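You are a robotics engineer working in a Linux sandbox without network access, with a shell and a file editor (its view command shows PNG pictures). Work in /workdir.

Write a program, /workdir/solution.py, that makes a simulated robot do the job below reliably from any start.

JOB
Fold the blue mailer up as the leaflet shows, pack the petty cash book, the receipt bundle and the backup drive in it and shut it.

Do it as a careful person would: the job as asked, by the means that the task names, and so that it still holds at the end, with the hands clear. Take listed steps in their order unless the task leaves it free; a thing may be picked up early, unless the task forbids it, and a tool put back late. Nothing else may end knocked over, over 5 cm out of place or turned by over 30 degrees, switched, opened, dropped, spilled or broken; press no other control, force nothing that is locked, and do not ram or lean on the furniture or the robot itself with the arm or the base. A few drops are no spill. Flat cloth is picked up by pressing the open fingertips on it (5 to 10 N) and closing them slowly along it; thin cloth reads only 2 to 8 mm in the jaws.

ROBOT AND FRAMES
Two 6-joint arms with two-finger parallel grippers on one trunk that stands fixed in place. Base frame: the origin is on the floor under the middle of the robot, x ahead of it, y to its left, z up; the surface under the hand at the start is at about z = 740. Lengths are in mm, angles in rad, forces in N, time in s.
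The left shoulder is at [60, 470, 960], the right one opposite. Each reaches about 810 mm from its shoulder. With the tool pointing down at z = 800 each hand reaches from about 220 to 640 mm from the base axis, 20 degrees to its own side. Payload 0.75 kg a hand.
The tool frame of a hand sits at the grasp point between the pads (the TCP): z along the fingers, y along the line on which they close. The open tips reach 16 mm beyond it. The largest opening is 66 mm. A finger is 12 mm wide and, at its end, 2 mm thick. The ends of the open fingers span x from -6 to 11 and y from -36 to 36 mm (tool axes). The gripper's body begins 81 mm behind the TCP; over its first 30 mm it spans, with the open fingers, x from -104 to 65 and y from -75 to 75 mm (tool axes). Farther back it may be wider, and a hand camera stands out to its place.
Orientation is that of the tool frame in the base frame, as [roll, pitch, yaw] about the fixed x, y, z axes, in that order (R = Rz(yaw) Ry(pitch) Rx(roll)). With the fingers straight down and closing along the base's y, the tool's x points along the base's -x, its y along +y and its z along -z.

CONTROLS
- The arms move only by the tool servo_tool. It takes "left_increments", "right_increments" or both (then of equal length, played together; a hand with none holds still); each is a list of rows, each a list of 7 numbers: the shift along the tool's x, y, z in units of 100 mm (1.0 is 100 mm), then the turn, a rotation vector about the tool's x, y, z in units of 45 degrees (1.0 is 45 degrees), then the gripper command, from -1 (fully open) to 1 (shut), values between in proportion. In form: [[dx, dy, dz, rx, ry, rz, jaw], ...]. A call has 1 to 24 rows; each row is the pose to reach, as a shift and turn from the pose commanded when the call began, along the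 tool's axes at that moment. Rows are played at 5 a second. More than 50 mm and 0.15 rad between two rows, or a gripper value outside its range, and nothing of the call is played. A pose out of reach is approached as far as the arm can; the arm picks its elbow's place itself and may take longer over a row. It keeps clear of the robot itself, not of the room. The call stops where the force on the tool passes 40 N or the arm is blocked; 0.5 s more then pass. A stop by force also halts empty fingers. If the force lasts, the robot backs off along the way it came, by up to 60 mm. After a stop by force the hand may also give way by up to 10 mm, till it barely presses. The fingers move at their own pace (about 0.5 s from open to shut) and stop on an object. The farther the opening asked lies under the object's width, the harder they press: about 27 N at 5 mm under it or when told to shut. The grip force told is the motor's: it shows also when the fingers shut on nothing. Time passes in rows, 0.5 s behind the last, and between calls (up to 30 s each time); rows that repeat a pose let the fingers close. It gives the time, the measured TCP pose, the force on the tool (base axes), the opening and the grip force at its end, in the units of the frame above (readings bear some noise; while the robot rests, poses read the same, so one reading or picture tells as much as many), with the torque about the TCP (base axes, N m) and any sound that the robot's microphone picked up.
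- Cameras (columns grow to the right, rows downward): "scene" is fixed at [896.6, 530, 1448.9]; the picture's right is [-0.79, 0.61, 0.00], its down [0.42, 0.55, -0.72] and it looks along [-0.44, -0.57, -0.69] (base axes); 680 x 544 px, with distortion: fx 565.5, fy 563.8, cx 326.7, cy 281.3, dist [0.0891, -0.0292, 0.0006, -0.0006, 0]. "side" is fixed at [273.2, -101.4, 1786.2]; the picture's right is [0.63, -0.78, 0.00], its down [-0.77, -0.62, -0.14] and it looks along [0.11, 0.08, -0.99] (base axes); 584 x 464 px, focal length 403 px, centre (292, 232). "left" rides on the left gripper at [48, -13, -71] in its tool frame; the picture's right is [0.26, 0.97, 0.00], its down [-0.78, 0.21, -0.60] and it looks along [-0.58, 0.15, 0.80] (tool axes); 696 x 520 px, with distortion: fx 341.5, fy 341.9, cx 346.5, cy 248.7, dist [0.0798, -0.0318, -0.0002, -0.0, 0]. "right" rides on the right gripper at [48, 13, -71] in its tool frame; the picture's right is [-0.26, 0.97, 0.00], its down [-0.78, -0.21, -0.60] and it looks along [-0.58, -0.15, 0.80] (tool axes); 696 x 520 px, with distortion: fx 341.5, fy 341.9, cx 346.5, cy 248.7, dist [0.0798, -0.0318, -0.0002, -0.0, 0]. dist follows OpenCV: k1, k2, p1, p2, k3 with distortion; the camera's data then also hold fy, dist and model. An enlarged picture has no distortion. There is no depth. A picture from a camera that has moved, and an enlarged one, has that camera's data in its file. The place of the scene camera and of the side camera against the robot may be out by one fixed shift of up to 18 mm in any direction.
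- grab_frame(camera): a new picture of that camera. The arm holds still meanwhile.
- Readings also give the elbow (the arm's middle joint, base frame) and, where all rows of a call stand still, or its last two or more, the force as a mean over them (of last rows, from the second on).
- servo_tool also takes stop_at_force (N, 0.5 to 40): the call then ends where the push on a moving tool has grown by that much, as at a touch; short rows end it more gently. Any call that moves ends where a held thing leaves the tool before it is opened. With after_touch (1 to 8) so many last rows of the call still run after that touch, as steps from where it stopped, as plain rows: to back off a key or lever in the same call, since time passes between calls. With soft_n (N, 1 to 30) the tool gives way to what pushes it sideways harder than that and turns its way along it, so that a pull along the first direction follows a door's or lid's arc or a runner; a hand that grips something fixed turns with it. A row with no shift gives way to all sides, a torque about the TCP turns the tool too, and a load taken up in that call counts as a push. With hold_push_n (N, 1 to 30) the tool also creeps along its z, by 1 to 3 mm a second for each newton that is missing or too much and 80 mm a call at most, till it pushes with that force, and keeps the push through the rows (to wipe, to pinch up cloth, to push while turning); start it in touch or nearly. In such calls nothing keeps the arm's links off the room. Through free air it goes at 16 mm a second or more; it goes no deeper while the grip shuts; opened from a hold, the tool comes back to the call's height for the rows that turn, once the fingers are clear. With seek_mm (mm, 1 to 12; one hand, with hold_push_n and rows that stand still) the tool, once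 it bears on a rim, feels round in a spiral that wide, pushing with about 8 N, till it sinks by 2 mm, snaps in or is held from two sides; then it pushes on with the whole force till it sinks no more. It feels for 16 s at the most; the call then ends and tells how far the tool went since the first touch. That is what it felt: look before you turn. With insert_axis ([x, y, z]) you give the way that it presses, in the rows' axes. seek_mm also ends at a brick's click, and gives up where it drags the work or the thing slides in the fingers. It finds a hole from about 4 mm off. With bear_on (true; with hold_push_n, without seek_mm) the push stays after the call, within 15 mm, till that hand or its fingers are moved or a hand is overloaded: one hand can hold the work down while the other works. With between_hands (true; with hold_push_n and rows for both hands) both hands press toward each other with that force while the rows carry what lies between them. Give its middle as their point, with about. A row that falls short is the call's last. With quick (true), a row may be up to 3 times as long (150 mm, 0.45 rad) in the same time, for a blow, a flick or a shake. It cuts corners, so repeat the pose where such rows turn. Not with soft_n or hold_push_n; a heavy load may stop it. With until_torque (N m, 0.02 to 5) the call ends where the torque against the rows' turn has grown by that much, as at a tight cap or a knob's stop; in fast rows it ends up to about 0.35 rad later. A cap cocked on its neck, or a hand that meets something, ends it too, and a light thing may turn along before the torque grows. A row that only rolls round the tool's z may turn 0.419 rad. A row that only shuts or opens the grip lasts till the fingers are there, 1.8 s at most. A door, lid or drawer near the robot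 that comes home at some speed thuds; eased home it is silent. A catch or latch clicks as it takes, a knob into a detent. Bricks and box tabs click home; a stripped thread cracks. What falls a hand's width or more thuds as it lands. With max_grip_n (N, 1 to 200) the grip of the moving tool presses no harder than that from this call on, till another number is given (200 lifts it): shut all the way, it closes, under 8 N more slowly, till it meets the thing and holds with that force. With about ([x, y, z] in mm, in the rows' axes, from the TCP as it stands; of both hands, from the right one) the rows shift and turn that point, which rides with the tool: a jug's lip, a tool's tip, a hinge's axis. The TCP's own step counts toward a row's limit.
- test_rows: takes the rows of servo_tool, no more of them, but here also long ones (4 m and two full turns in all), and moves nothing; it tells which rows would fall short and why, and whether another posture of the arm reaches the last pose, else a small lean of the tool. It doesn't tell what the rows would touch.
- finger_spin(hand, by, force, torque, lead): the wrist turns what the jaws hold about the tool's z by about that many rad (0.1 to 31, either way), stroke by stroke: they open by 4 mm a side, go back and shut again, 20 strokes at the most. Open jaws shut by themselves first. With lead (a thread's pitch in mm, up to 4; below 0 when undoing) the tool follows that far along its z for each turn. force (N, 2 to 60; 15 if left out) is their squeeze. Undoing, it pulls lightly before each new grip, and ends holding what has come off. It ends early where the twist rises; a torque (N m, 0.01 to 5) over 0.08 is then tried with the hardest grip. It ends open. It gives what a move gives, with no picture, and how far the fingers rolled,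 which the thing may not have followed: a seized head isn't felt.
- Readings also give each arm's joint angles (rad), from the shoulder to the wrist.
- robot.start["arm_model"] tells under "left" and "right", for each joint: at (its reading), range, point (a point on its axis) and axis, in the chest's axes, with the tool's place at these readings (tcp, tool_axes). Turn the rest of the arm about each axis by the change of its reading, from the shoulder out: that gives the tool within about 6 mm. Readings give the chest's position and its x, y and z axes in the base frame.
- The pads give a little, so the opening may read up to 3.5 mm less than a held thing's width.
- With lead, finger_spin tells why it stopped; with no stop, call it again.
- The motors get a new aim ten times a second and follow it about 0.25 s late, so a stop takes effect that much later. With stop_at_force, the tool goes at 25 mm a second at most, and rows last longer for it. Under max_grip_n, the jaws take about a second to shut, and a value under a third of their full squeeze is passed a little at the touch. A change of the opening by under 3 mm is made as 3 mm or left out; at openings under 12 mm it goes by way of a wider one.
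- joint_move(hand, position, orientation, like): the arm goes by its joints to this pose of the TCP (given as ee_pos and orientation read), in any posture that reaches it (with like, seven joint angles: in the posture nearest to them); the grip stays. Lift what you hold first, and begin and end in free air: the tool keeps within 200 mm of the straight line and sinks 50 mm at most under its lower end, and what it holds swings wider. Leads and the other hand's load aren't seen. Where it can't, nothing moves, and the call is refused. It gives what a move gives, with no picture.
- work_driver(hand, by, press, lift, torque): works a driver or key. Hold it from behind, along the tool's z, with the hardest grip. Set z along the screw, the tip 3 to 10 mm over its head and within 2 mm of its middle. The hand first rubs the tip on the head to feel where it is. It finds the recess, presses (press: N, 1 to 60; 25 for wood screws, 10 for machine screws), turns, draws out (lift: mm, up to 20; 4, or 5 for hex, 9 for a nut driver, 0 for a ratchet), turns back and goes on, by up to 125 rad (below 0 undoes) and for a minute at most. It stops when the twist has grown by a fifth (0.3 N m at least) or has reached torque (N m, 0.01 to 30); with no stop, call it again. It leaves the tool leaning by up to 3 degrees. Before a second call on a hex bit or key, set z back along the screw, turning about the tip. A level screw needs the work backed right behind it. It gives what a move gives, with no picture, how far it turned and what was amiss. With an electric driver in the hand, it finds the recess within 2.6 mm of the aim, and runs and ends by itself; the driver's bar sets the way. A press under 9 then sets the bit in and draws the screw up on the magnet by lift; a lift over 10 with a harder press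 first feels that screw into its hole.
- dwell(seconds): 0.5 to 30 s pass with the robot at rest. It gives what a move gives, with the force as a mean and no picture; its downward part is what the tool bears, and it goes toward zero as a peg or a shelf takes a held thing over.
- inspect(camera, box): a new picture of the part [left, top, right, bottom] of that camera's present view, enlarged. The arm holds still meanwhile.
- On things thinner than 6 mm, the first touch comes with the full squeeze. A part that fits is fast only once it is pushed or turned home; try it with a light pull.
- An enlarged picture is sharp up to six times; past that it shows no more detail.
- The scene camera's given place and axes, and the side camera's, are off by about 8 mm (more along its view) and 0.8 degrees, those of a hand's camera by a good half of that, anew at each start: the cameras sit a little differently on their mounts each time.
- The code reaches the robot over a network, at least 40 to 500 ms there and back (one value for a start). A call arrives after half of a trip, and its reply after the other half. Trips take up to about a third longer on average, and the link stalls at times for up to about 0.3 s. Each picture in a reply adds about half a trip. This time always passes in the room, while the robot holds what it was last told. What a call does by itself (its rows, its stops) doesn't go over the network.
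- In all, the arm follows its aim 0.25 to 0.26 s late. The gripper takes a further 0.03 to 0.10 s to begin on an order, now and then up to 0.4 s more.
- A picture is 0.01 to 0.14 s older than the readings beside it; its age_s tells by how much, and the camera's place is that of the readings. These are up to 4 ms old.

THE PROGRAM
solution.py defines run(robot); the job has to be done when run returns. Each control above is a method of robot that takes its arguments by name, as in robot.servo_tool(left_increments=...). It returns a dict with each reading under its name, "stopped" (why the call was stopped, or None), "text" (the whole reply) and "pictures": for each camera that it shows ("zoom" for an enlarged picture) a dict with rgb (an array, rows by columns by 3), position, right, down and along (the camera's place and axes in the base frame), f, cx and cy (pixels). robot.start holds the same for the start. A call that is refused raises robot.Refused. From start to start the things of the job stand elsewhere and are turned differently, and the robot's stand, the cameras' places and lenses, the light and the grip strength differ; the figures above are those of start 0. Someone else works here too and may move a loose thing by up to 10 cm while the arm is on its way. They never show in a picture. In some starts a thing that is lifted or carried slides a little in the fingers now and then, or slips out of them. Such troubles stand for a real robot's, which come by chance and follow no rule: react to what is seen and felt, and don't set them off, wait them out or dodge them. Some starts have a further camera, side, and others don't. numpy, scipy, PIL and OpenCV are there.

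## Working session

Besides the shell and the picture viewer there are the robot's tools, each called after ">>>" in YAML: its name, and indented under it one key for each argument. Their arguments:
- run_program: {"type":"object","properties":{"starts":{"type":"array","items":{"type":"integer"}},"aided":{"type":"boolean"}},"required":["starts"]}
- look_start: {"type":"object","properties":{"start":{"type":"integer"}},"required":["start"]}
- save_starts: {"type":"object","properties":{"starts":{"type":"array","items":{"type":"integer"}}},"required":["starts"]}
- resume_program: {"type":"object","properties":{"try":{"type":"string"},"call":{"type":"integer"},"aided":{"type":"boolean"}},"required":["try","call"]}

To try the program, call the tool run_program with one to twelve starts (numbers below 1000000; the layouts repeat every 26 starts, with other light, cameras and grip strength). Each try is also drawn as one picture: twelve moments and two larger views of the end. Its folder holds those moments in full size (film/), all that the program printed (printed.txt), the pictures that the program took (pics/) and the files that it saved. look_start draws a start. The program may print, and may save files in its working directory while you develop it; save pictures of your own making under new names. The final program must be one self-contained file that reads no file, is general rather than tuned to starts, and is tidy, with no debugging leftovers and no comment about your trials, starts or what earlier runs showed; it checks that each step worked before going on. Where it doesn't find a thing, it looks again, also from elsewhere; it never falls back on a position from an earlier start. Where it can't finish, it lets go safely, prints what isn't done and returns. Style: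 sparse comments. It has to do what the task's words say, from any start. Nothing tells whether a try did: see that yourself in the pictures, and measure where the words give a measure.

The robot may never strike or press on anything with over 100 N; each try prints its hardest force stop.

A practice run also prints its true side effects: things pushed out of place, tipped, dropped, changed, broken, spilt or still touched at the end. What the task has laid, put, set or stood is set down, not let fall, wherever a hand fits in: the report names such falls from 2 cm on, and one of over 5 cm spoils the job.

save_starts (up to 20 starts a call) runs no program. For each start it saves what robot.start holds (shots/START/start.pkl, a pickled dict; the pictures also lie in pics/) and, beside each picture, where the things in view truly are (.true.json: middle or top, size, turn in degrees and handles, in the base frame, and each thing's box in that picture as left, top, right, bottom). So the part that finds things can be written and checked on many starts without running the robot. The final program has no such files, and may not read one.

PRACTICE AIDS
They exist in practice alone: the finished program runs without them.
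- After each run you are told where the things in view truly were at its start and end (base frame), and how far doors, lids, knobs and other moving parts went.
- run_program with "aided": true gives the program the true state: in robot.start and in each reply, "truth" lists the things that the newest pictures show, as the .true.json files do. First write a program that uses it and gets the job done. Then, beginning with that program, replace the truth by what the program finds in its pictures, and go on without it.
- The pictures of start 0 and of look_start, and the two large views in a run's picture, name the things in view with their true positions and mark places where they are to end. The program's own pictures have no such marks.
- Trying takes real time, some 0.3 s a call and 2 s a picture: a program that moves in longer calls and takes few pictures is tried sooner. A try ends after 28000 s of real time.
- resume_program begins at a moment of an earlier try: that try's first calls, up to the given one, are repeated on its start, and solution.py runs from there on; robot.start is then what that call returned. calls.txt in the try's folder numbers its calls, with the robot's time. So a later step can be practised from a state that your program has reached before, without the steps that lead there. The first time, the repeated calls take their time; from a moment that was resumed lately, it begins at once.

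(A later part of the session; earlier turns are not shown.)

```bash
cd /workdir; sed -n '/== 8/,$p' runs/069_start66/trace.txt; echo ------; sed -n '/== 3/,$p' runs/069_start93/trace.txt
```

```text
== 8 folding the wings
> turning the wings 0
1422   wings [393 4 0.3]  |l p[ 73 137 156] m[1 0 0] F[-7  3  0] w2 |r p[  72 -136  155] m[ 2  1 -1] F[-8 -5  2] w2 #86
1435   wings held [391 3 1.1] wingL=92 wingR=92 |l p[ 31  97 157] m[0 1 0] F[-2  5  0] w2 |r p[ 30 -95 156] m[-1  1  0] F[-3 -7  0] w2 #87
1448 obs [391 3 1.1] wingL=53 wingR=53 #88
MARK wings0 call 805
> folding the wings 157
1468   wings pinched [391 2 1.9] wingL=156 wingR=155 |l p[ 62  54 148] m[ 0  1 -1] F[-4  3  3] w23 |r p[ 63 -55 148] m[ 1 -2 -1] F[-5 -4  2] w23 #89
1479 obs [392 1 1.1] wingL=92 wingR=92 #90
MARK 8 call 819
== 9 shutting the lid
> folding the tuck flap 100
1492 obs [392 1 1.2]  #91
1502   tuck gripped [392 1 1.2]  |l p[ 69  51 244] m[ 1  2 -1] F[0 0 7] w2 #92
1515   tuck held [393 0 0.8] tuck=99 |l p[ 25  51 193] m[0 1 0] F[-2  5  4] w2 |r p[   1 -101   76] m[1 2 0] F[-1  0 14] w64 #93
1526 obs [393 0 0.8] tuck=57 #94
MARK tuck call 847
> shutting the lid 12
1544 obs [393 0 0.8]  #95
1562   tuck over [412 2 0.3] lid=63 tuck=80 |l p[-27   4 111] m[-1 -1 -2] F[-1 -3  6] w50 |r p[  -2 -111   62] m[ -2  -6 -14] F[-1 -1  2] w64 #96
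1568   tuck in [415 1 0.1] lid=76 tuck=69 |l p[-33   5  85] m[-2  0 -1] F[-2  1  5] w57 |r p[  -2 -111   61] m[ -2  -6 -15] F[0 0 2] w64 #97
1577   down [414 1 0.1] lid=87 tuck=48 |l p[-63   6  77] m[3 1 7] F[-1  5 10] w66 |r p[  -3 -110   60] m[ -3  -5 -16] F[0 0 1] w64 #98
1588   pressed [414 1 0.1] tuck=33 |l p[-64   6  75] m[3 1 5] F[ 2  0 20] w66 #99
1603 obs [414 1 0.3] tuck=46 #100 e.wingR-16 VISERR 
> shutting the lid 16
1620 obs [414 1 0.3] lid=56 #101 e.wingR-16 VISERR 
1633   tuck over [424 3 -4.1] lid=64 tuck=92 |l p[-24   8 112] m[ 3  2 -1] F[-9 11  2] w51 |r p[   0 -105   74] m[ 0 -1 -2] F[1 0 9] w64 #102
1639   tuck in [424 3 -4.1] lid=77 tuck=82 |l p[-32   5  86] m[-1  0  0] F[-2  0  3] w59 |r p[   0 -106   74] m[ 0 -1 -2] F[ 0  0 10] w64 #103
1648   down [424 3 -4.1] lid=87 tuck=49 |l p[-64   5  77] m[2 0 7] F[-1  2 10] w65 |r p[   0 -106   74] m[ 0 -1 -2] F[ 0  0 10] w64 #104
1659   pressed [424 3 -4.1] tuck=31 |l p[-64   6  75] m[2 1 5] F[ 4 -5 25] w65 #105
FAIL shutting the lid t=1674 TimeoutError too long close:1853 see_to:1948 see_to:1177 act:1947
1674   failed [424 3 -3.9] lid=56 tuck=46 |l p[-86 203 284] m[ 0  2 -3] F[ 3 -4  0] w65 |r p[ -89 -202  288] m[-3 -1  1] F[5 4 2] w64 #106
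------
== 3 rolling the right side in
> rolling a side wall in 0
> squaring the walls -1
662   back held [406 4 -0.5] back=92 lid=4 wingR=5 |r p[ 74 -85  76] m[ 3 -1 -2] F[11  3 -6] w0 #39
676   front nudged [406 4 -0.5] front=92 |r p[-77 -50  57] m[-4  0 -1] F[-8 -8  4] w0 #40
684 obs [406 4 -0.6]  #41
> raising an outer wall 78
> lifting a side flap 2
705   squeezed [407 4 -0.4]  |r p[  -8 -230    2] m[ 4 -5  0] F[ 5 -3 15] w39 #42
714   pried [407 4 -0.3] wingR=1 outerR=10 topR=30 innerR=16 |r p[ -10 -200   59] m[ 2 -4  0] F[-2 -4 -4] w32 #43
726 obs [407 4 -0.4]  #44
MARK priedR call 439
741   caught [406 4 -0.4] outerR=3 topR=24 |r p[ -22 -208   31] m[0 2 0] F[-3  2  3] w2 #45
753   outer held [405 3 -1.0] front=87 earFR=88 outerR=77 topR=18 innerR=9 |l p[-15  57   4] m[-2  1  3] F[ 0  0 23] w0 |r p[ -23 -115  109] m[-1 -1 -4] F[-4 -7 -4] w2 #46
763 obs [405 3 -0.9] earFR=84 innerR=6 #47
MARK raisedR call 464
792   stood up [405 3 -1.0] earFR=89 outerR=83 topR=14 |r p[ -22 -124   74] m[ 0 -1 -1] F[ 2 -1  2] w21 #48
807   top held [406 3 -0.8] outerR=90 topR=99 innerR=56 |r p[ -19 -107   43] m[3 5 5] F[-2  0  4] w36 #49
814   roll [406 3 -0.8] innerR=63 |r p[-23 -99  11] m[-1  3  3] F[1 4 4] w45 #50
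819   pinched [406 3 -0.7] topR=69 innerR=111 |r p[ -22 -104   13] m[ 0  1 -2] F[ 7 12 -4] w8 #51
825   rocked [404 1 -1.1] topR=79 innerR=101 |r p[ -26 -107   13] m[-4  0  0] F[-7 -8 11] w10 #52
830   rocked [404 1 -1.1]  |r p[ -25 -109   12] m[-3  0 -1] F[-6 -2 13] w15 ~heard: click, click #53
840 obs [404 1 -0.9] lid=1 innerR=98 #54 e.earFR-6
865   pressed [404 1 -1.0] topR=95 innerR=85 |r p[  0 -96  75] m[ 0  1 -1] F[ 3  4 21] w66 #55
872 obs [404 1 -0.9]  #56 e.earFR-6
MARK 3 call 535
== 4 rolling the left side in
> rolling a side wall in 0
899 obs [405 2 -1.0]  #57
> flattening a wing -18
908   wings [405 2 -1.2]  |l p[ 53 137 157] m[0 2 2] F[-5  6  2] w2 #58
918   wings held [405 2 -1.2] wingL=-17 |l p[ 78 136 158] m[1 1 2] F[-6  2  1] w2 #59
925 obs [405 2 -1.2]  #60
> raising an outer wall 78
> lifting a side flap 2
946   squeezed [405 2 -1.2]  |l p[-12 228   4] m[0 4 1] F[ 0  2 18] w46 #61
954   pried [406 2 -1.6] topL=16 innerL=42 |l p[-11 201  62] m[1 5 2] F[-4  7  2] w39 #62
966 obs [406 2 -1.8]  #63
MARK priedL call 592
982   caught [406 2 -1.6] outerL=4 topL=9 innerL=30 |l p[-23 207  31] m[-1 -3  0] F[-4  0  2] w2 #64
993   outer held [406 3 -1.6] wingL=-2 outerL=81 topL=5 innerL=18 |l p[-25 113 108] m[-3 -1 -5] F[-5  6 -2] w2 |r p[-16 -57   2] m[-1 -2  1] F[ 1  0 23] w0 #65
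1004 obs [406 3 -1.6]  #66
MARK raisedL call 617
1032   stood up [406 3 -1.6] outerL=84 |l p[-22 124  77] m[0 0 2] F[-4  2  4] w20 #67
1046   top held [406 3 -1.6] earFL=90 outerL=89 topL=98 innerL=50 |l p[-19 106  44] m[ 3 -6  6] F[-4  2  4] w37 #68
1054   roll [406 3 -1.6] innerL=61 |l p[-24  99  10] m[-2 -3  2] F[ 0 -4  4] w45 #69
1058   pinched [406 3 -1.8] topL=70 innerL=110 |l p[-22 105  13] m[ 0  0 -2] F[ 6 -8  0] w8 #70
1064   rocked [405 4 -1.1] earBL=90 topL=80 innerL=101 |l p[-24 107  12] m[-2  0 -1] F[-1  2  7] w10 #71
1069   rocked [405 4 -1.1]  |l p[-24 110  12] m[-2  0 -1] F[-4  2 11] w15 #72
1073   rocked [405 4 -1.1]  |l p[-24 110  12] m[-2  1 -1] F[  4 -10  18] w15 #73
1085 obs [405 4 -1.1] innerL=98 #74 e.earFL-12 e.place[ 1.2 -3.8  0. ]
1108   pressed [405 4 -1.1] topL=95 innerL=86 |l p[ 1 97 77] m[1 0 1] F[ 8 -4 19] w64 #75
1115 obs [405 4 -1.1]  #76 e.earFL-11 e.place[ 0.8 -4.   0.1]
> rolling a side wall in 1
1144   roll [405 4 -1.1]  |l p[-23 102   7] m[-1  0  0] F[ 1 -2  2] w44 #77
1148   pinched [405 3 -1.0]  |l p[-21 107  10] m[ 1  2 -5] F[ 7 -8 -2] w8 #78
1154   rocked [403 4 0.0]  |l p[-25 110   9] m[-3  3 -4] F[-7  7  8] w10 #79
1159   rocked [403 5 -0.1]  |l p[-25 113   8] m[-3  3 -4] F[-5  4 10] w15 #80
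1163   rocked [403 5 -0.1]  |l p[-25 113   9] m[-3  3 -4] F[-4  0 14] w16 #81
1175 obs [404 4 -0.3]  #82 e.earFL-11 e.place[ 0.7 -3.3 -0. ]
1200   pressed [404 4 -0.4]  |l p[ 1 97 76] m[1 0 0] F[ 3 -4 20] w66 #83
1207 obs [404 4 -0.1]  #84 e.earFL-11 e.place[ 1.  -4.1 -0.1]
> rolling a side wall in 2
1235   roll [404 4 -0.4]  |l p[-23 103   7] m[-1  1  0] F[ 1 -2  2] w44 #85
1240   pinched [404 2 0.0]  |l p[-20 107  11] m[ 2  2 -4] F[ 8 -8 -2] w8 #86
1245   rocked [402 4 1.0]  |l p[-25 110  10] m[-3  3 -3] F[-4  6  7] w10 #87
1250   rocked [402 4 1.0]  |l p[-25 113   9] m[-3  3 -4] F[-5  4 11] w15 #88
1255   rocked [402 4 1.0]  |l p[-25 113   9] m[-3  4 -4] F[ 3 -9 21] w16 #89
TROUBLE rolling a side wall in a pose was out of reach attempt:1639 roll_side:1595 grip:624
1260   trouble [402 4 1.0]  |l p[-25 113  10] m[0 0 0] F[ 1 -1  0] w31 |r p[-17 -54   2] m[-4  0  1] F[ 0 -1 24] w0 #90
1340 obs [402 4 1.1]  #91 pics8 e.earFL-7 e.innerL+6 e.earBL+5
> rolling a side wall in 3
1379 obs [402 5 1.1]  #92 e.earFL-7 e.lid+3 e.place[-0.8 -3.8 -0.1]
1397   roll [402 4 0.9] topL=92 |l p[-22 102   9] m[0 0 1] F[ 0 -1  3] w44 #93
1401   pinched [403 2 1.0] innerL=89 |l p[-21 107  12] m[ 1  2 -3] F[ 7 -8 -6] w8 #94
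1407   rocked [401 4 2.1]  |l p[-24 109  11] m[-2  2 -2] F[-4  8  7] w10 #95
1412   rocked [401 4 2.1]  |l p[-25 112  10] m[-3  2 -3] F[-4  5 12] w15 #96
1416   rocked [401 4 2.1]  |l p[-25 112  10] m[-3  2 -3] F[-3 -1 15] w15 #97
1428 obs [402 3 1.8]  #98 e.earFL-10 e.place[-0.2 -3.4 -0.2]
1452   pressed [402 3 1.9] topL=95 innerL=85 |l p[ 4 97 76] m[4 0 0] F[ 2 -4 20] w66 #99
1459 obs [402 3 1.8]  #100 e.earFL-10 e.place[-0.  -3.5 -0.1]
> rolling a side wall in 4
1488   roll [402 3 1.9]  |l p[-23 103   8] m[-1  1  0] F[ 0 -1  2] w44 #101
1493   pinched [401 2 2.6]  |l p[-22 107  11] m[ 0  2 -4] F[  8 -10  -2] w8 #102
1499   rocked [399 4 3.1]  |l p[-26 111  10] m[-4  3 -3] F[-7 10  8] w10 #103
1504   rocked [399 4 3.1]  |l p[-25 113  10] m[-4  4 -3] F[-4  5 10] w16 #104
1508   rocked [399 4 3.1]  |l p[-25 113  10] m[-4  4 -3] F[-2 -1 16] w16 #105
1520 obs [400 4 2.9]  #106 e.earFL-11 e.place[ 0.3 -3.5 -0.2]
1544   pressed [400 4 3.0]  |l p[ 2 97 76] m[2 0 0] F[ 4 -1 22] w66 #107
1550 obs [400 4 2.9]  #108 e.earFL-11 e.place[ 0.3 -3.3 -0.1]
FAIL rolling the left side in t=1550 Failed rolling a side wall in did not succeed <lambda>:1858 fold_side:1645 see_to:1948 see_to:1183
1550   failed [400 4 2.9]  |l p[-47 283 190] m[ 0 -2  0] F[ 6 -2  0] w66 |r p[-16 -52   2] m[-4  0  1] F[ 0 -1 23] w0 #109
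```

```bash
cd /workdir; sed -n '/== 1/,/== 4/p' runs/069_start104/trace.txt; for s in 81 82 94 95 96 97 106 112 115; do echo "--- $s"; sed -n '/MARK tuck/,$p' runs/069_start$s/trace.txt | grep -E 'tuck over|tuck in|down|shutting|DONE'; done
```

```text
== 1 raising the front and back walls
112 obs [327 29 -4.3]  #4
> lifting the back wall 7.5
> sliding the blank into place 0
134 obs [325 10 3.3]  #5
> lifting a wing 5
145 obs [329 12 3.8]  #6
165   squeezed [329 12 3.8]  |l p[202 128   3] m[-6 -3 -2] F[2 0 2] w0 #7
171   pried [329 12 3.8]  |l p[206 112  45] m[-2 -7  3] F[-4  2 -2] w0 #8
184 obs [329 12 3.7]  #9
> lifting a wing 3.5
205   squeezed [329 12 3.7]  |l p[211 139   2] m[3 9 0] F[-8 11  9] w35 #10
211   pried [329 12 3.5] wingL=37 |l p[212 128  36] m[ 3  9 -3] F[-2  8 -2] w35 #11
223 obs [329 12 3.4] wingL=18 #12
239 obs [330 13 3.4]  #13
265   caught [330 13 3.1] wingL=43 |l p[185 124  28] m[ 0  0 -1] F[-7  3  3] w2 #14
280   top [328 14 4.5] back=105 wingL=6 |l p[ 22 135 113] m[2 0 2] F[0 0 8] w2 #15
300 obs [328 13 4.4] wingL=15 #16
> sliding the blank into place 0
317 obs [402 -7 -3.1]  #17
MARK pose2 call 205
> lifting the front wall 12
> lifting an ear 2
332 obs [403 -5 -3.1] back=49 #18
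353   squeezed [403 -6 -3.1]  |l p[-96 147   2] m[0 7 0] F[-10  16  18] w38 #19
360   pried [404 -8 -2.6] earFL=61 |l p[-97 125  54] m[-1  3  6] F[-7 11  8] w18 #20
373 obs [404 -8 -2.6]  #21
388   caught [404 -8 -2.6] earFL=44 |l p[-103  132   28] m[ 0  0 -1] F[-5  7  8] w2 #22
399   top [404 -8 -2.6] front=62 earFL=56 |l p[-55 126  48] m[-1  0 -1] F[-8  1  3] w2 #23
409 obs [404 -7 -2.6] front=34 #24
> flattening an ear -12
423   flat [404 -7 -2.6] front=23 earFL=-2 |l p[-100  151   18] m[ 1 -2  1] F[ 2 -1  4] w0 #25
430 obs [404 -7 -2.6] front=26 #26
MARK frontstart call 278
> folding the front wall 155
455   front held [405 -8 -3.0] front=153 earFL=-51 earFR=-51 |l p[17 37 29] m[ 0 -1  1] F[-8  7  8] w66 #27
468 obs [405 -8 -3.0] front=90 earFR=-26 #28
MARK front call 297
> folding the back wall 156
488 obs [409 -5 -2.8]  #29
TROUBLE folding the back wall stopped in row 12 (right hand): the force on the tool passed its limit at 44 N (the readings are from after the stop); the commanded pose is now the m crease_back_wall:1455 push_back_wall:1443 go:615
498   trouble [401 -30 -3.7] back=58 wingL=19 |l p[111  86  62] m[0 0 0] F[-11   4   3] w0 |r p[ -16 -161   10] m[0 0 0] F[0 0 0] w0 ^row 12 (right hand): the force on the tool passed its limit #30
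517 obs [400 -30 -3.8] earFL=-21 #31
> folding the back wall 160
> sliding the blank into place 0
535 obs [409 1 2.5]  #32
546 obs [412 4 2.6] back=49 #33
571   back held [407 5 4.0] back=155 earBL=-53 wingL=15 earBR=-53 |l p[ 0 84 35] m[4 1 4] F[ 7  2 12] w0 #34
580 obs [407 5 4.1] front=83 back=92 earBR=-26 #35
MARK 1 call 370
== 2 folding the ears in
> folding an ear 148
596 obs [408 5 4.0]  #36
617   earFL held [407 5 4.0] back=88 earBL=-26 earFL=144 |l p[-34  62  25] m[ 1 -1  0] F[-2  3  3] w0 #37
625 obs [407 5 3.9] earFL=85 #38
> folding an ear 148
646   earBL held [407 5 4.0] back=81 earBL=149 |l p[37 62 24] m[ 2 -1 -1] F[-4  3  2] w0 #39
655 obs [407 5 4.0] earBL=88 #40
> folding an ear 148
672 obs [408 4 4.0]  #41 e.wingL-5
693   earFR held [408 4 4.0] earFR=148 |r p[-34 -62  28] m[1 2 3] F[ 0 -1 -4] w0 #42
700 obs [408 4 4.0] earFR=87 #43 e.wingL-5
> folding an ear 148
TROUBLE folding an ear the right arm cannot reach [ 537. -129.  774.] <lambda>:1509 crease_ear:1496 go:615
707   trouble [408 4 4.1]  |l p[-13  54   2] m[-1  0  1] F[ 4 -4 21] w0 |r p[ 122 -170  111] m[ 0 -2 -1] F[-13  -4   1] w0 #44
724 obs [407 4 4.0]  #45
> folding an ear 155
> sliding the blank into place 0
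742 obs [403 -9 -2.1]  #46
753 obs [403 -9 -2.1]  #47
775   earBR held [403 -9 -2.0] earBR=154 |r p[ 41 -58  25] m[1 2 0] F[-4 -3  3] w0 #48
784 obs [403 -9 -2.0] earBR=91 #49 e.lid+3
MARK 2 call 496
== 3 rolling the right side in
> rolling a side wall in 0
> squaring the walls -1
794   back held [403 -9 -2.2] back=92 lid=5 wingR=8 |r p[ 74 -86  77] m[ 3 -2 -1] F[11  4 -5] w0 #50
809   front nudged [403 -9 -2.0] front=92 lid=1 |r p[-75 -50  59] m[-2  0  1] F[-6 -8  3] w0 #51
816 obs [403 -9 -2.1]  #52
> raising an outer wall 78
> lifting a side flap 2
836   squeezed [403 -9 -1.9]  |r p[ -12 -229    5] m[ 0 -4  1] F[-6 -9 10] w46 #53
844   pried [403 -9 -2.0] wingR=1 topR=39 innerR=17 |r p[ -12 -200   61] m[ 0 -4  0] F[-2 -5 -2] w46 #54
856 obs [403 -9 -1.8]  #55
MARK priedR call 544
868   caught [403 -9 -1.9] topR=29 innerR=11 |r p[ -23 -209   31] m[0 1 0] F[-5  0  4] w2 #56
880   outer held [403 -8 -1.9] back=76 wingR=9 outerR=78 topR=20 innerR=6 |l p[-13  55   3] m[-1  1  2] F[ 1  1 23] w0 |r p[ -24 -115  109] m[-2 -1 -4] F[-4 -6 -4] w2 #57
891 obs [403 -9 -2.0]  #58
MARK raisedR call 566
935   stood up [403 -9 -2.0] outerR=84 |r p[ -21 -124   75] m[1 0 0] F[ 3  1 -5] w20 #59
949   top held [403 -8 -1.8] back=80 outerR=89 topR=51 innerR=95 |r p[ -17 -106   48] m[ 5  6 10] F[0 0 5] w36 #60
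957   roll [403 -8 -1.8] front=88 topR=55 innerR=104 |r p[-22 -99  11] m[0 3 3] F[2 4 3] w44 #61
962   pinched [404 -7 -1.6] earFR=90 topR=59 innerR=121 |r p[ -22 -106   11] m[ 0 -1 -4] F[ 5  8 -1] w8 #62
967   rocked [402 -9 -2.3] back=83 topR=62 innerR=117 |r p[ -25 -109   11] m[-3 -1 -2] F[-6 -8  8] w10 #63
972   rocked [402 -9 -2.3]  |r p[ -25 -111   11] m[-3 -2 -2] F[-4 -2 12] w15 #64
976   rocked [402 -9 -2.3]  |r p[ -25 -112   11] m[-3 -2 -2] F[-1  5 16] w16 #65
987 obs [402 -9 -2.2] earBR=88 earFR=87 #66 e.earFR+8 e.lid+2
987 obs [402 -9 -2.2]  #67 e.earFR+8 e.lid+3
> rolling a side wall in 1
> flattening a wing -18
1021   wings [402 -9 -2.3] topR=37 innerR=71 |r p[  79 -138  156] m[ 1 -2  1] F[-7 -5  1] w2 #68
1030   wings held [402 -9 -2.3] wingR=-17 |r p[  98 -136  154] m[ 1 -1  1] F[-7 -2  0] w2 #69
1038 obs [402 -9 -2.2]  #70 e.earFR+8 e.lid+3
MARK raisedR call 647
1055   roll [402 -9 -2.2] topR=53 innerR=105 |r p[ -22 -100   10] m[0 1 2] F[1 4 4] w45 #71
1060   pinched [402 -8 -2.1] earFR=90 topR=59 innerR=120 |r p[ -22 -106   11] m[ 0 -1 -4] F[ 8 10 -4] w8 #72
1065   rocked [400 -10 -2.8] topR=67 innerR=113 |r p[ -25 -109   10] m[-3 -1 -3] F[-7 -8  9] w10 #73
1070   rocked [400 -10 -2.8]  |r p[ -25 -111   10] m[-3 -2 -3] F[-4 -1 10] w15 #74
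1074   rocked [400 -10 -2.8] topR=70 |r p[ -25 -112   10] m[-3 -2 -3] F[ 2  9 16] w15 #75
1086 obs [401 -10 -2.7] earFR=87 #76 e.earFR+8 e.lid+3
1086 obs [401 -10 -2.7]  #77 e.earFR+8 e.lid+3
> rolling a side wall in 2
MARK raisedR call 691
1116   roll [401 -10 -2.6] topR=55 innerR=104 |r p[ -22 -100   10] m[0 2 2] F[1 3 3] w43 #78
1121   pinched [401 -9 -2.6] earFR=90 topR=60 innerR=120 |r p[ -22 -105   11] m[ 0  0 -4] F[ 8 10 -2] w8 #79
1126   rocked [399 -11 -3.2] topR=68 innerR=112 |r p[ -25 -108   11] m[-3 -1 -2] F[-6 -7 10] w10 #80
1131   rocked [399 -11 -3.2] topR=71 innerR=109 |r p[ -25 -111   10] m[-3 -2 -2] F[-4 -3 12] w15 #81
1136   rocked [399 -11 -3.2]  |r p[ -25 -111   10] m[-3 -2 -2] F[ 1  8 20] w16 #82
1146 obs [399 -11 -3.1] earFR=87 #83 e.earFR+10 e.lid+3
1146 obs [399 -11 -3.1]  #84 e.earFR+9 e.lid+3
> rolling a side wall in 3
MARK raisedR call 735
1179   roll [399 -11 -3.0] topR=56 innerR=104 |r p[ -22 -101    9] m[0 1 1] F[2 3 4] w44 #85
1184   pinched [400 -10 -3.2] earFR=90 topR=61 innerR=119 |r p[ -22 -105   11] m[ 0  0 -4] F[ 8 11 -2] w8 #86
1190   rocked [398 -12 -3.9] topR=70 innerR=110 |r p[ -26 -109   10] m[-4 -1 -3] F[-5 -5  6] w10 #87
1194   rocked [398 -12 -3.9] topR=74 innerR=107 |r p[ -25 -111   10] m[-4 -1 -3] F[-2  0 11] w15 #88
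1199   rocked [398 -12 -3.9]  |r p[ -25 -111   10] m[-3 -2 -3] F[ 1  8 19] w15 #89
1210 obs [398 -12 -3.8]  #90 e.earFR+6 e.lid+3
1235   pressed [398 -12 -3.8] back=87 wingR=-2 topR=95 innerR=86 |r p[  0 -97  78] m[0 0 2] F[ 3  3 22] w66 ~heard: click, click #91
1242 obs [398 -12 -3.8]  #92 e.outerL-4 e.front+3 e.earFR+6 e.lid+3
MARK 3 call 794
== 4 rolling the left side in
--- 81
> shutting the lid 12
1126   tuck over [389 -1 -0.8] lid=57 tuck=110 |l p[-28   2 115] m[-2 -3  2] F[-5  0  5] w50 |r p[   2 -106   75] m[ 1 -1 -1] F[ 0 -1 14] w65 #94
1130   tuck in [389 -1 -0.8] lid=72 tuck=106 |l p[-33   2  88] m[-3 -3  2] F[-3  0  7] w57 |r p[   2 -106   75] m[ 1 -1 -1] F[ 0  0 14] w65 #95
1136   down [389 -1 -0.8] lid=90 tuck=89 |l p[-65   5  72] m[1 0 2] F[0 1 4] w66 |r p[   2 -106   75] m[ 1 -1 -1] F[ 0  1 14] w65 #96
DONE t=1155 helped 0
--- 82
> shutting the lid 12
1068   tuck over [405 10 -1.2] lid=55 tuck=112 |l p[-30   3 112] m[-3 -3  0] F[-3 -2  7] w48 |r p[   1 -104   80] m[2 2 4] F[ 0  1 17] w64 #90
1072   tuck in [405 10 -1.2] lid=69 |l p[-33   3  86] m[-2 -2  0] F[-2 -1  4] w58 |r p[   1 -104   80] m[2 2 4] F[ 0  2 18] w64 #91
1079   down [405 10 -1.2] lid=89 tuck=90 |l p[-65   5  71] m[2 0 1] F[2 0 4] w66 |r p[   1 -104   80] m[2 2 4] F[ 0  1 17] w64 #92
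DONE t=1096 helped 0
--- 94
> shutting the lid 12
1183   tuck over [396 4 -1.1] lid=55 tuck=108 |l p[-28   3 115] m[-1 -3  2] F[-3 -1  5] w50 |r p[   3 -104   78] m[3 1 2] F[ 0  0 16] w64 #94
1187   tuck in [396 4 -1.1] lid=70 tuck=103 |l p[-34   3  89] m[-4 -3  3] F[-4  1  7] w57 |r p[   3 -104   78] m[3 1 2] F[ 0  2 15] w64 #95
1194   down [396 4 -1.1] lid=90 tuck=90 |l p[-63   5  72] m[3 0 2] F[2 0 4] w66 |r p[   2 -104   78] m[2 1 2] F[ 0  1 15] w64 #96
DONE t=1213 helped 0
--- 95
> shutting the lid 12
1092   tuck over [394 -11 -3.2] lid=56 tuck=112 |l p[-30   4 115] m[-3 -2  2] F[-7  6  6] w50 |r p[   1 -103   78] m[3 1 2] F[ 1  1 16] w64 #90
1096   tuck in [394 -11 -3.2] lid=72 |l p[-33   4  86] m[-3 -2  0] F[-2 -1  6] w58 |r p[   1 -103   78] m[3 1 2] F[ 0  1 15] w64 #91
1102   down [394 -11 -3.2] lid=91 tuck=89 |l p[-64   7  71] m[2 2 2] F[ 2 -1  4] w65 |r p[   1 -103   78] m[3 1 2] F[ 0  2 15] w64 #92
DONE t=1121 helped 0
--- 96
> shutting the lid 12
1123   tuck over [395 -5 2.9] lid=56 tuck=107 |l p[-28   2 115] m[-2 -4  2] F[-8  7  3] w50 |r p[   3 -104   77] m[3 0 1] F[ 0  0 16] w65 #92
1127   tuck in [395 -5 2.9] lid=71 tuck=104 |l p[-33   3  86] m[-3 -2  0] F[-6  4  5] w59 |r p[   3 -104   77] m[3 0 1] F[-1  0 15] w65 #93
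1134   down [395 -5 2.9] lid=89 tuck=90 |l p[-64   4  72] m[ 3 -1  2] F[1 0 4] w65 |r p[   3 -104   77] m[3 1 1] F[ 0  0 16] w65 #94
DONE t=1152 helped 0
--- 97
> shutting the lid 12
1529   tuck over [408 9 -5.0] lid=57 tuck=111 |l p[-30   2 113] m[-3 -3  1] F[-3  1  6] w50 |r p[   1 -102   77] m[1 1 1] F[ 0  0 15] w65 #101
1534   tuck in [408 9 -5.0] lid=73 tuck=107 |l p[-34   3  86] m[-4 -2  1] F[-3  0  5] w59 |r p[   1 -102   77] m[1 1 1] F[ 1  1 14] w65 #102
1543   down [408 9 -5.0] lid=91 tuck=89 |l p[-66   5  73] m[0 0 3] F[0 0 4] w66 |r p[   1 -102   77] m[1 2 1] F[ 0  0 15] w65 #103
DONE t=1566 helped 0
--- 106
> shutting the lid 12
1124   tuck over [402 -3 -1.4] lid=56 tuck=111 |l p[-29   3 114] m[-2 -2  1] F[-2 -2  7] w50 |r p[   1 -103   78] m[1 1 2] F[ 0  1 15] w64 #95
1127   tuck in [402 -3 -1.4] lid=72 |l p[-30   3  87] m[ 0 -3  1] F[ 0 -2  4] w51 |r p[   1 -103   78] m[1 1 2] F[ 0  0 15] w64 #96
1134   down [402 -3 -1.4] lid=91 tuck=89 |l p[-64   5  72] m[2 0 2] F[2 0 4] w66 |r p[   1 -103   78] m[1 1 2] F[ 0  1 15] w64 #97
DONE t=1153 helped 0
--- 112
> shutting the lid 12
1214   tuck over [385 0 -0.8] lid=57 tuck=111 |l p[-30   3 111] m[-3 -2 -2] F[-2 -2  5] w50 |r p[   0 -106   75] m[ 4 -1 -1] F[ 0  0 12] w64 #99
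1218   tuck in [386 0 -0.9] lid=72 tuck=108 |l p[-33   3  86] m[-3 -3  0] F[-3  2  6] w57 |r p[   0 -106   75] m[ 4 -1 -1] F[ 0  0 14] w64 #100
1225   down [386 0 -0.9] lid=90 tuck=90 |l p[-63   5  73] m[3 0 3] F[ 3 -1  5] w64 |r p[   1 -106   75] m[ 4 -1 -1] F[ 0  0 14] w64 #101
DONE t=1244 helped 0
--- 115
> shutting the lid 12
1301   tuck over [407 0 -0.7] lid=55 tuck=105 |l p[-31   2 116] m[-4 -3  3] F[-7  5  4] w50 |r p[   1 -103   76] m[1 2 0] F[ 0  0 13] w64 #102
1305   tuck in [407 0 -0.7] lid=69 |l p[-34   3  89] m[-4 -3  4] F[-3  0  7] w57 |r p[   2 -103   76] m[2 2 0] F[-1  0 14] w64 #103
1312   down [407 0 -0.8] lid=89 tuck=91 |l p[-64   6  72] m[2 0 3] F[2 0 4] w65 |r p[   2 -103   76] m[2 2 0] F[ 0  0 14] w64 #104
DONE t=1332 helped 0
```

```bash
cd /workdir; cat src/e_rig.py; cat lg2.py; cat cl.py | head -30; cat dev.py
```

```text
# ---------------------------------------------------------------- moving

OPEN, SHUT = -1.0, 1.0
STIFFNESS = vec(170, 330, 230, 65, 100, 10) * 1000


def slack(s, q):
    """How far each joint sags under its command, and how far friction holds it back (rad)."""
    reach = np.linalg.norm(apply(links(s, q)[-1], (0, 0, -130))[:2] - (60, 470 * s)) / 100 - 4
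    return (np.radians([0, 1.2 + 0.32 * reach, 0.27, 0, 0.05, 0]),
            np.radians([0.15, 1.05 + 0.12 * reach, 0.4, 0.15, 0.22, 0.16]))


def jaw_for(width):
    return float(np.clip(1 - width / 33, -1, 1))


class Rig:
    """The two arms. Poses are true tool poses; joint offsets and friction are made up for on the way to the motors."""

    def __init__(self, robot):
        self.robot = robot
        self.now = robot.start
        self.error = {h: np.zeros(12) for h in HANDS}
        self.fixed = {c: View(p) for c, p in robot.start['pictures'].items() if c in ('scene', 'side')}
        self.jaw = {h: OPEN for h in HANDS}
        self.adrift = set(HANDS)  # hands whose commanded pose is known only roughly: at the start and after a stop
        self.clicks = 0
        self.aim, self.goal, self.lean, self.bias, self.load = {}, {}, {}, {}, {}
        for h in HANDS:
            self.sync(h)

    def call(self, control, **arguments):
        try:
            self.now = getattr(self.robot, control)(**arguments)
        except self.robot.Refused as refusal:
            self.goal = {h: self.pose(h) for h in HANDS}
            raise Failed(f'the robot refused: {refusal}') from None
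        self.clicks += ''.join(re.findall(r'heard:.*', self.now['text'])).count('click')

    def sync(self, h):
        self.aim[h], self.goal[h] = self.resting_aim(h), self.pose(h)
        self.lean[h], self.bias[h], self.load[h] = np.zeros(6), np.zeros(6), np.zeros(3)

    def resting_aim(self, h):
        """The commanded pose after a stop: the one under which the sagging arm stays where it is."""
        q = self.motors(h)
        return links(SIDE[h], q - slack(SIDE[h], q)[0])[-1]

    def command(self, h, q):
        sag, friction = slack(SIDE[h], q)
        q = q + self.lean[h] * friction - sag + self.bias[h] + self.load[h] @ jacobian(SIDE[h], q)[:3] / STIFFNESS
        return links(SIDE[h], q - np.radians(self.error[h][:6]))[-1]

    def jump(self, h, T):
        """Goes by the joints; afterwards the commanded pose is known exactly."""
        q = self.solve(h, T, None)
        aim = self.command(h, q)
        self.call('joint_move', hand=h, position=aim[:3, 3].tolist(),
                  orientation=Rotation.from_matrix(aim[:3, :3]).as_euler('xyz').tolist(),
                  like=np.insert(q * joint_signs(SIDE[h]), 2, 0).tolist())
        if self.now['stopped']:
            self.halt(self.now['stopped'])
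        self.aim[h], self.goal[h] = aim, T
        self.adrift.discard(h)

    def halt(self, why, hands=HANDS):
        self.adrift.update(hands)
        for h in hands:
            self.sync(h)
        raise Failed(why)

    def reading(self, h):
        return frame(Rotation.from_euler('xyz', self.now[h + '_orientation']).as_matrix(), self.now[h + '_ee_pos'])

    def motors(self, h, T=None):
        q = np.delete(self.now[h + '_joint angles'], 2) * joint_signs(SIDE[h])
        exact = solve_arm(SIDE[h], self.reading(h) if T is None else T, q)
        return exact if exact is not None and np.abs(exact - q).max() < 0.02 else q

    def joints(self, h):
        return self.motors(h) + np.radians(self.error[h][:6])

    def pose(self, h):
        return links(SIDE[h], self.joints(h))[-1]

    def force(self, h):
        return np.array(self.now[h + '_force'], float)

    def width(self, h):
        return self.now[h + '_gripper_width']

    def send(self, paths, **options):
        """Plays motor poses, {hand: [(pose, jaw), ...]}; goes on where card has only slipped from between the pads."""
        slips = 0
        while any(paths.values()):
            rows = {}
            for h, path in paths.items():
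                steps = [(inv(self.aim[h]) @ T, jaw) for T, jaw in path[:24]]
                rows[h + '_increments'] = [[*(D[:3, 3] / 100).tolist(), *(rotvec(D[:3, :3]) / (np.pi / 4)).tolist(), jaw]
                                           for D, jaw in steps]
            self.call('servo_tool', **rows, **options)
            for h, path in paths.items():
                self.aim[h], self.jaw[h] = path[:24][-1]
            stop = self.now['stopped']
            if not stop and 'out of reach' in self.now['text']:
                self.halt('a pose was out of reach', list(paths))
            if not stop:
                paths = {h: path[24:] for h, path in paths.items()}
                continue
            self.adrift, slips = set(HANDS), slips + 1
            slipped = re.search(r'row (\d+).*held thing left', stop)
            if not slipped or slips > 8:
                self.halt(stop)
            rest = {h: path[int(slipped.group(1)):] or path[-1:] for h, path in paths.items()}
            count = max(map(len, rest.values()))
            rest = {h: rest.get(h) or [(self.aim[h], self.jaw[h])] * count for h in HANDS}
            self.aim = {h: self.resting_aim(h) for h in HANDS}
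            paths = self.spread(rest)

    def plan(self, paths, step, by_joints=False):
        """Joint angles and jaw values, row by row, on the way through the given poses."""
        state = {h: (self.goal[h], self.jaw[h], solve_arm(SIDE[h], self.goal[h], self.joints(h))) for h in paths}
        rows = {h: [] for h in paths}
        for i in range(max(map(len, paths.values()))):
            ends, count = {}, 1
            for h, path in paths.items():
                point = path[min(i, len(path) - 1)]
                T, jaw = point if isinstance(point, tuple) else (point, state[h][1])
                ends[h] = (T, jaw, self.solve(h, T, None) if by_joints else state[h][2])
                D = inv(state[h][0]) @ T
                count = max(count, np.linalg.norm(apply(D, TIP) - TIP) / step,
                            np.linalg.norm(rotvec(D[:3, :3])) / min(0.125, step / 120),
                            np.abs(ends[h][2] - state[h][2]).max() / 0.15)
            count = int(np.ceil(count))
            for h, (T, jaw, end) in ends.items():
                A, before, begin = state[h]
                q = begin
                for t in np.arange(1, count + 1) / count:
                    q = begin + t * (end - begin) if by_joints else self.solve(h, blend(A, T, t), q)
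                    rows[h].append((q, float(before + t * (jaw - before))))
                state[h] = (T, jaw, q)
        return rows

    def reaches(self, h, T):
        q = solve_arm(SIDE[h], T)
        return q is not None and in_range(q - np.radians(self.error[h][:6]), 0.04)

    def solve(self, h, T, near):
        q = solve_arm(SIDE[h], T, near)
        if q is None or not in_range(q - np.radians(self.error[h][:6]), 0.015):
            raise Failed(f'the {h} arm cannot reach {np.round(T[:3, 3])}')
        return q

    def drive(self, rows, **options):
        """Plays planned rows, with each motor led by its friction in the way it is to turn."""
        paths = {}
        for h, path in rows.items():
            at, paths[h] = solve_arm(SIDE[h], self.goal[h], self.joints(h)), []
            for q, jaw in path:
                self.lean[h] = np.clip(self.lean[h] + (q - at) / 0.002, -1, 1)
                self.bias[h] = self.bias[h] * np.exp(-np.abs(q - at).max() / 0.3)
                paths[h].append((self.command(h, q), jaw))
                at = q
            self.goal[h] = links(SIDE[h], at)[-1]
        self.send(self.spread(paths), **options)

    def spread(self, paths):
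        """Puts rows in between wherever a step is longer than the robot takes."""
        out, before = {h: [] for h in paths}, dict(self.aim)
        for row in zip(*paths.values()):
            steps = [inv(before[h]) @ T for h, (T, _) in zip(paths, row)]
            n = 1 + int(max(max(np.linalg.norm(D[:3, 3]) / 49, np.linalg.norm(rotvec(D[:3, :3])) / 0.145) for D in steps))
            for h, (T, jaw) in zip(paths, row):
                out[h] += [(blend(before[h], T, (i + 1) / n), jaw) for i in range(n)]
                before[h] = T
        return out

    def move(self, paths, step=30.0, **options):
        """Straight pieces through poses, {hand: [pose or (pose, jaw), ...]}; the hands keep in step."""
        self.drive(self.plan(paths, step), **options)

    def go(self, h, *path, **options):
        self.move({h: list(path)}, **options)

    def swing(self, paths):
        """Like move, but by the joints: for free air."""
        for h in self.adrift & set(paths):
            self.jump(h, self.goal[h])
        self.drive(self.plan(paths, 40.0, by_joints=True))

    def grip(self, h, jaw, force=200):
        self.send({h: [(self.aim[h], jaw)]}, max_grip_n=force)

    def wait(self, seconds):
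        self.call('dwell', seconds=seconds)

    def tip(self, h):
        return apply(self.pose(h), TIP)

    def miss(self, h):
        return self.tip(h) - apply(self.goal[h], TIP)

    def settle(self, *hands, within=1.0, tries=4):
        """Creeps up on the goal joint by joint: a joint that fell short is asked for that much more."""
        for _ in range(tries):
            paths = {}
            for h in hands:
                if np.linalg.norm(self.miss(h)) > within:
                    s, q = SIDE[h], self.joints(h)
                    goal = solve_arm(s, self.goal[h], q)
                    lag = goal - q
                    far = np.abs(lag) * np.linalg.norm(jacobian(s, q)[:3], axis=0) > 0.4 * within
                    self.bias[h] = np.clip(self.bias[h] + far * lag * np.where(lag * self.lean[h] > 0, 1, 0.5), -0.012, 0.012)
                    self.lean[h] = np.where(far, np.sign(lag), self.lean[h])
                    paths[h] = [(self.command(h, goal), self.jaw[h])]
            if not paths:
                break
            self.send(self.spread(paths))

    def press(self, loads, rows=3):
        """Changes, over some rows, the force that each hand is to bear on its work where it stands."""
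        paths = {}
        for h, load in loads.items():
            q, paths[h] = solve_arm(SIDE[h], self.goal[h], self.joints(h)), []
            for self.load[h] in np.linspace(self.load[h], load, rows + 1)[1:]:
                paths[h].append((self.command(h, q), self.jaw[h]))
        self.send(self.spread(paths))

    def relax(self, *hands, lift=0.3):
        """Takes the load off hands that press down, too little for the joints' friction to let them rise."""
        paths = {}
        for h in hands:
            q = self.joints(h)
            rise = np.linalg.lstsq(jacobian(SIDE[h], q), vec(0, 0, 1, 0, 0, 0), rcond=1e-6)[0]
            self.goal[h], self.bias[h], self.load[h] = self.pose(h), np.zeros(6), np.zeros(3)
            self.lean[h] = lift * np.clip(rise / 0.001, -1, 1)
            paths[h] = [(self.command(h, q), self.jaw[h])]
        self.send(self.spread(paths))

    def view(self, camera, picture):
        view = View(picture)
        if camera in HANDS:
            view.motors = self.motors(camera, view.pose @ inv(MOUNT[SIDE[camera]]))
            view.pose = camera_pose(SIDE[camera], view.motors, self.error[camera])
        else:
            view.pose = self.fixed[camera].pose
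        hulls = []
        for h in HANDS:
            hulls += arm_hulls(SIDE[h], self.joints(h), self.width(h))[:2 if h == camera else None]
        hide(view, hulls, 6 if camera in HANDS else 2)
        return view

    def look(self, camera):
        return self.view(camera, self.robot.grab_frame(camera=camera)['pictures'][camera])

    def zoom(self, camera, points):
        """An enlarged picture of the points from a fixed camera."""
        whole = self.fixed[camera]
        px = whole.project(points)
        half = whole.size * min(np.max(np.ptp(px, axis=0) / whole.size), 1) / 2
        middle = np.clip((px.min(0) + px.max(0)) / 2, half, whole.size - half)
        box = np.r_[middle - half, middle + half].round().astype(int).tolist()
        return self.view(camera, self.robot.inspect(camera=camera, box=box)['pictures']['zoom'])
from cl import *
from ob import loadobs
import sys
L,O=loadobs(sys.argv[1]); a,b=map(int,sys.argv[2].split(','))
keys=sys.argv[3].split(',') if len(sys.argv)>3 else []
for n in range(a,b):
    nm,k,r=L[n][:3]
    if nm in('grab_frame','inspect'): continue
    tr={t['name']:t for t in r.get('truth') or []}; B=tr.get('blue mailer',{})
    print(n,nm[:5],{x[0]:len(v) for x,v in k.items() if 'increments' in x},f"{r['time']:.0f}",B.get('centre'),B.get('yaw'),B.get('tilt'),[tr.get('blue mailer '+x,{}).get('now') for x in keys],*[f"{h[0]}{np.round(r[h+'_ee_pos']).astype(int)}F{np.round(r[h+'_force']).astype(int)}" for h in HANDS],(r['stopped'] or '')[:40])
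from dry import *
def plate3(o,st=5):
    g=np.stack(np.meshgrid(np.arange(o[:,0].min(),o[:,0].max(),st),np.arange(o[:,1].min(),o[:,1].max(),st)),-1).reshape(-1,2)
    g=g[inside(o,g)]; return np.vstack([np.c_[g,np.zeros(len(g))],rim_samples(o,3)[0]])
PL3={n:plate3(p[3]) for n,p in PANELS.items()}
def J(place=WORK_PLACE):
    j=Dry(Fake()); j.place=vec(*place); return j
def clear(j,s,T,w,angles,lim=10,skip=()):
    """clearances of hand s at pose T to panels, table, beam, joints"""
    q=solve_arm(s,T); out={}
    if q is None: return {'reach':-99}
    m=np.degrees(np.minimum(q-Q_LOW,Q_HIGH-q))
    if m.min()<10: out[f'j{m.argmin()}']=round(m.min())
    if np.degrees(q[4])<14: out['sing']=round(np.degrees(q[4]))
    F=panel_frames(on_table(*j.place),angles)
    for nm,H in zip(NAMES,arm_hulls(s,q,w)):
        if nm in('upper','fore'): continue
        lo=H[H[:,2]<885]
        if len(lo) and lo[:,0].min()-195<lim: out[nm+'-BEAM']=round(lo[:,0].min()-195)
        if H[:,2].min()-TABLE<lim: out[nm+'-TABLE']=round(H[:,2].min()-TABLE)
        e=EQ(H)
        for p in PANELS:
            if p in skip: continue
            d=(apply(F[p],PL3[p])@e[:,:3].T+e[:,3]).max(1).min()-1.4
            if d<lim: out[f'{nm}-{p}']=round(d)
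    return out
def hh(s,T,w,T2,w2,lim=18):
    A,B=arm_hulls(s,solve_arm(s,T),w),arm_hulls(-s,solve_arm(-s,T2),w2); out={}
    for na,a in zip(NAMES,A):
        for nb,b in zip(NAMES,B):
import glob,json,pickle,os,sys
import numpy as np
for f in sorted(glob.glob('/workdir/src/[a-y]_*.py')): exec(compile(open(f).read(),f,'exec'))
np.set_printoptions(suppress=True,linewidth=200,precision=2)
from mont import mont
POSES={int(k):v for k,v in json.load(open('/workdir/poses.json')).items()}
def pic(f):
    c=json.load(open(f.replace('.png','.json'))); c['rgb']=cv2.imread(f)[...,::-1]; return c
def rundir(n): return glob.glob(f'/workdir/runs/{int(n):03d}_*')[0] if str(n).isdigit() else glob.glob(f'/workdir/runs/*{n}')[0]
def bgr(v): return np.ascontiguousarray(v.rgb[...,::-1].astype(np.uint8))
def drawbox(im,v,pose,ang,sc=1,col=(0,255,255)):
    F=panel_frames(pose,ang)
    for n,p in PANELS.items():
        o=p[3]; o=np.vstack([np.linspace(a,b,6) for a,b in zip(o,np.roll(o,-1,0))])
        P=apply(F[n],np.c_[o,np.full(len(o),0)])
        if (apply(inv(v.pose),P)[:,2]<10).any(): continue
        px=(v.project(P)+0.5)*sc-0.5
        cv2.polylines(im,[(px*8).astype(np.int32)],True,col,1,cv2.LINE_AA,3)
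    return im
def fitcam(v,pose,reaches=(30,20,12,6,3,3)):
    for r in reaches:
        i,f,n=rim_edges(v,pose,r)
        if len(i)<15: return None
        P=apply(pose,RIM[i]+Z*CARD/2); T0=v.pose
        s=least_squares(lambda x:np.r_[np.sum((v.project(P,T0@nudge(x))-f)*n,1),x[:3]*0.02,x[3:]*0.05],np.zeros(6),loss='cauchy',f_scale=max(0.5,r/5))
        v.pose=T0@nudge(s.x)
    return i,s.fun[:-6],s
def loadlog(n):
    L=pickle.load(open(rundir(n)+'/log.pkl','rb'))
    for l in L:
        for p in l[3].values(): p['rgb']=cv2.imdecode(p['rgb'],1)
    return L
def readq(r,h):
    q=np.delete(r[h+'_joint angles'],2)*joint_signs(SIDE[h])
    T=frame(Rotation.from_euler('xyz',r[h+'_orientation']).as_matrix(),r[h+'_ee_pos'])
    e=solve_arm(SIDE[h],T,q)
    return (e if e is not None and np.abs(e-q).max()<0.02 else q),T
```

```bash
cd /workdir; ls -la runs/069_start93 runs/069_start66 | head -60; grep -c . runs/069_start93/calls.txt; grep -n -i 'click\|heard' runs/069_start93/calls.txt runs/069_start93/printed.txt | head
```

```text
runs/069_start66:
total 77120
drwxr-xr-x   4 agent agent     4096 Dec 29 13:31 .
drwxr-xr-x 150 agent agent     4096 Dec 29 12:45 ..
-rw-r--r--   1 agent agent    21397 Jan  1  1970 calls.txt
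-rw-r--r--   1 agent agent     8885 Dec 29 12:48 ck_0.pkl
-rw-r--r--   1 agent agent     9356 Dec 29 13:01 ck_1.pkl
-rw-r--r--   1 agent agent     9326 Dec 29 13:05 ck_2.pkl
-rw-r--r--   1 agent agent     9354 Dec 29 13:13 ck_3.pkl
-rw-r--r--   1 agent agent     9380 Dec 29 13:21 ck_4.pkl
-rw-r--r--   1 agent agent     9432 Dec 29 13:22 ck_5.pkl
-rw-r--r--   1 agent agent     9459 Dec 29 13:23 ck_6.pkl
-rw-r--r--   1 agent agent     9459 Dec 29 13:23 ck_7.pkl
-rw-r--r--   1 agent agent     9484 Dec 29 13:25 ck_8.pkl
-rw-r--r--   1 agent agent     8017 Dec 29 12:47 ck_cal.pkl
-rw-r--r--   1 agent agent     9315 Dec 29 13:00 ck_front.pkl
-rw-r--r--   1 agent agent     9303 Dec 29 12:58 ck_frontstart.pkl
-rw-r--r--   1 agent agent     9322 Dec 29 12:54 ck_pose2.pkl
-rw-r--r--   1 agent agent     9421 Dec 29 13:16 ck_priedL.pkl
-rw-r--r--   1 agent agent     9354 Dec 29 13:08 ck_priedR.pkl
-rw-r--r--   1 agent agent     9477 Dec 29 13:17 ck_raisedL.pkl
-rw-r--r--   1 agent agent     9383 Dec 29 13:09 ck_raisedR.pkl
-rw-r--r--   1 agent agent     9520 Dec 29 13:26 ck_tuck.pkl
-rw-r--r--   1 agent agent     9481 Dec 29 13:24 ck_wings0.pkl
drwxr-xr-x   2 agent agent     4096 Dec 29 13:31 film
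-rw-r--r--   1 agent agent  1211978 Jan  1  1970 film.png
-rw-r--r--   1 agent agent 76864725 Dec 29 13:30 log.pkl
-rw-r--r--   1 agent agent   464242 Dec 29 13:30 obs.pkl
drwxr-xr-x   2 agent agent    36864 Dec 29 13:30 pics
-rw-r--r--   1 agent agent       95 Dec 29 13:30 printed.txt
-rw-r--r--   1 agent agent    98833 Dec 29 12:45 solution.py
-rw-r--r--   1 agent agent     9680 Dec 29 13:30 trace.txt

runs/069_start93:
total 80512
drwxr-xr-x   4 agent agent     4096 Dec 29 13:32 .
drwxr-xr-x 150 agent agent     4096 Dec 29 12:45 ..
-rw-r--r--   1 agent agent    21351 Jan  1  1970 calls.txt
-rw-r--r--   1 agent agent     8891 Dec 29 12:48 ck_0.pkl
-rw-r--r--   1 agent agent     9356 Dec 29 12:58 ck_1.pkl
-rw-r--r--   1 agent agent     9326 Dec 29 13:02 ck_2.pkl
-rw-r--r--   1 agent agent     9354 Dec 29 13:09 ck_3.pkl
-rw-r--r--   1 agent agent     7968 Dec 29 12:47 ck_cal.pkl
-rw-r--r--   1 agent agent     9315 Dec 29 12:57 ck_front.pkl
-rw-r--r--   1 agent agent     9282 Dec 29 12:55 ck_frontstart.pkl
-rw-r--r--   1 agent agent     9300 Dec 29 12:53 ck_pose2.pkl
-rw-r--r--   1 agent agent     9421 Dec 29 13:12 ck_priedL.pkl
-rw-r--r--   1 agent agent     9361 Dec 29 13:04 ck_priedR.pkl
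-rw-r--r--   1 agent agent     9477 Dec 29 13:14 ck_raisedL.pkl
-rw-r--r--   1 agent agent     9388 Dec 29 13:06 ck_raisedR.pkl
drwxr-xr-x   2 agent agent     4096 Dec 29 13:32 film
-rw-r--r--   1 agent agent  1185108 Jan  1  1970 film.png
-rw-r--r--   1 agent agent 80440609 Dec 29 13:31 log.pkl
-rw-r--r--   1 agent agent   472825 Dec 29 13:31 obs.pkl
drwxr-xr-x   2 agent agent    36864 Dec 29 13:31 pics
-rw-r--r--   1 agent agent      197 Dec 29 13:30 printed.txt
-rw-r--r--   1 agent agent    98833 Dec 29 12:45 solution.py
-rw-r--r--   1 agent agent     9390 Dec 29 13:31 trace.txt
953
```

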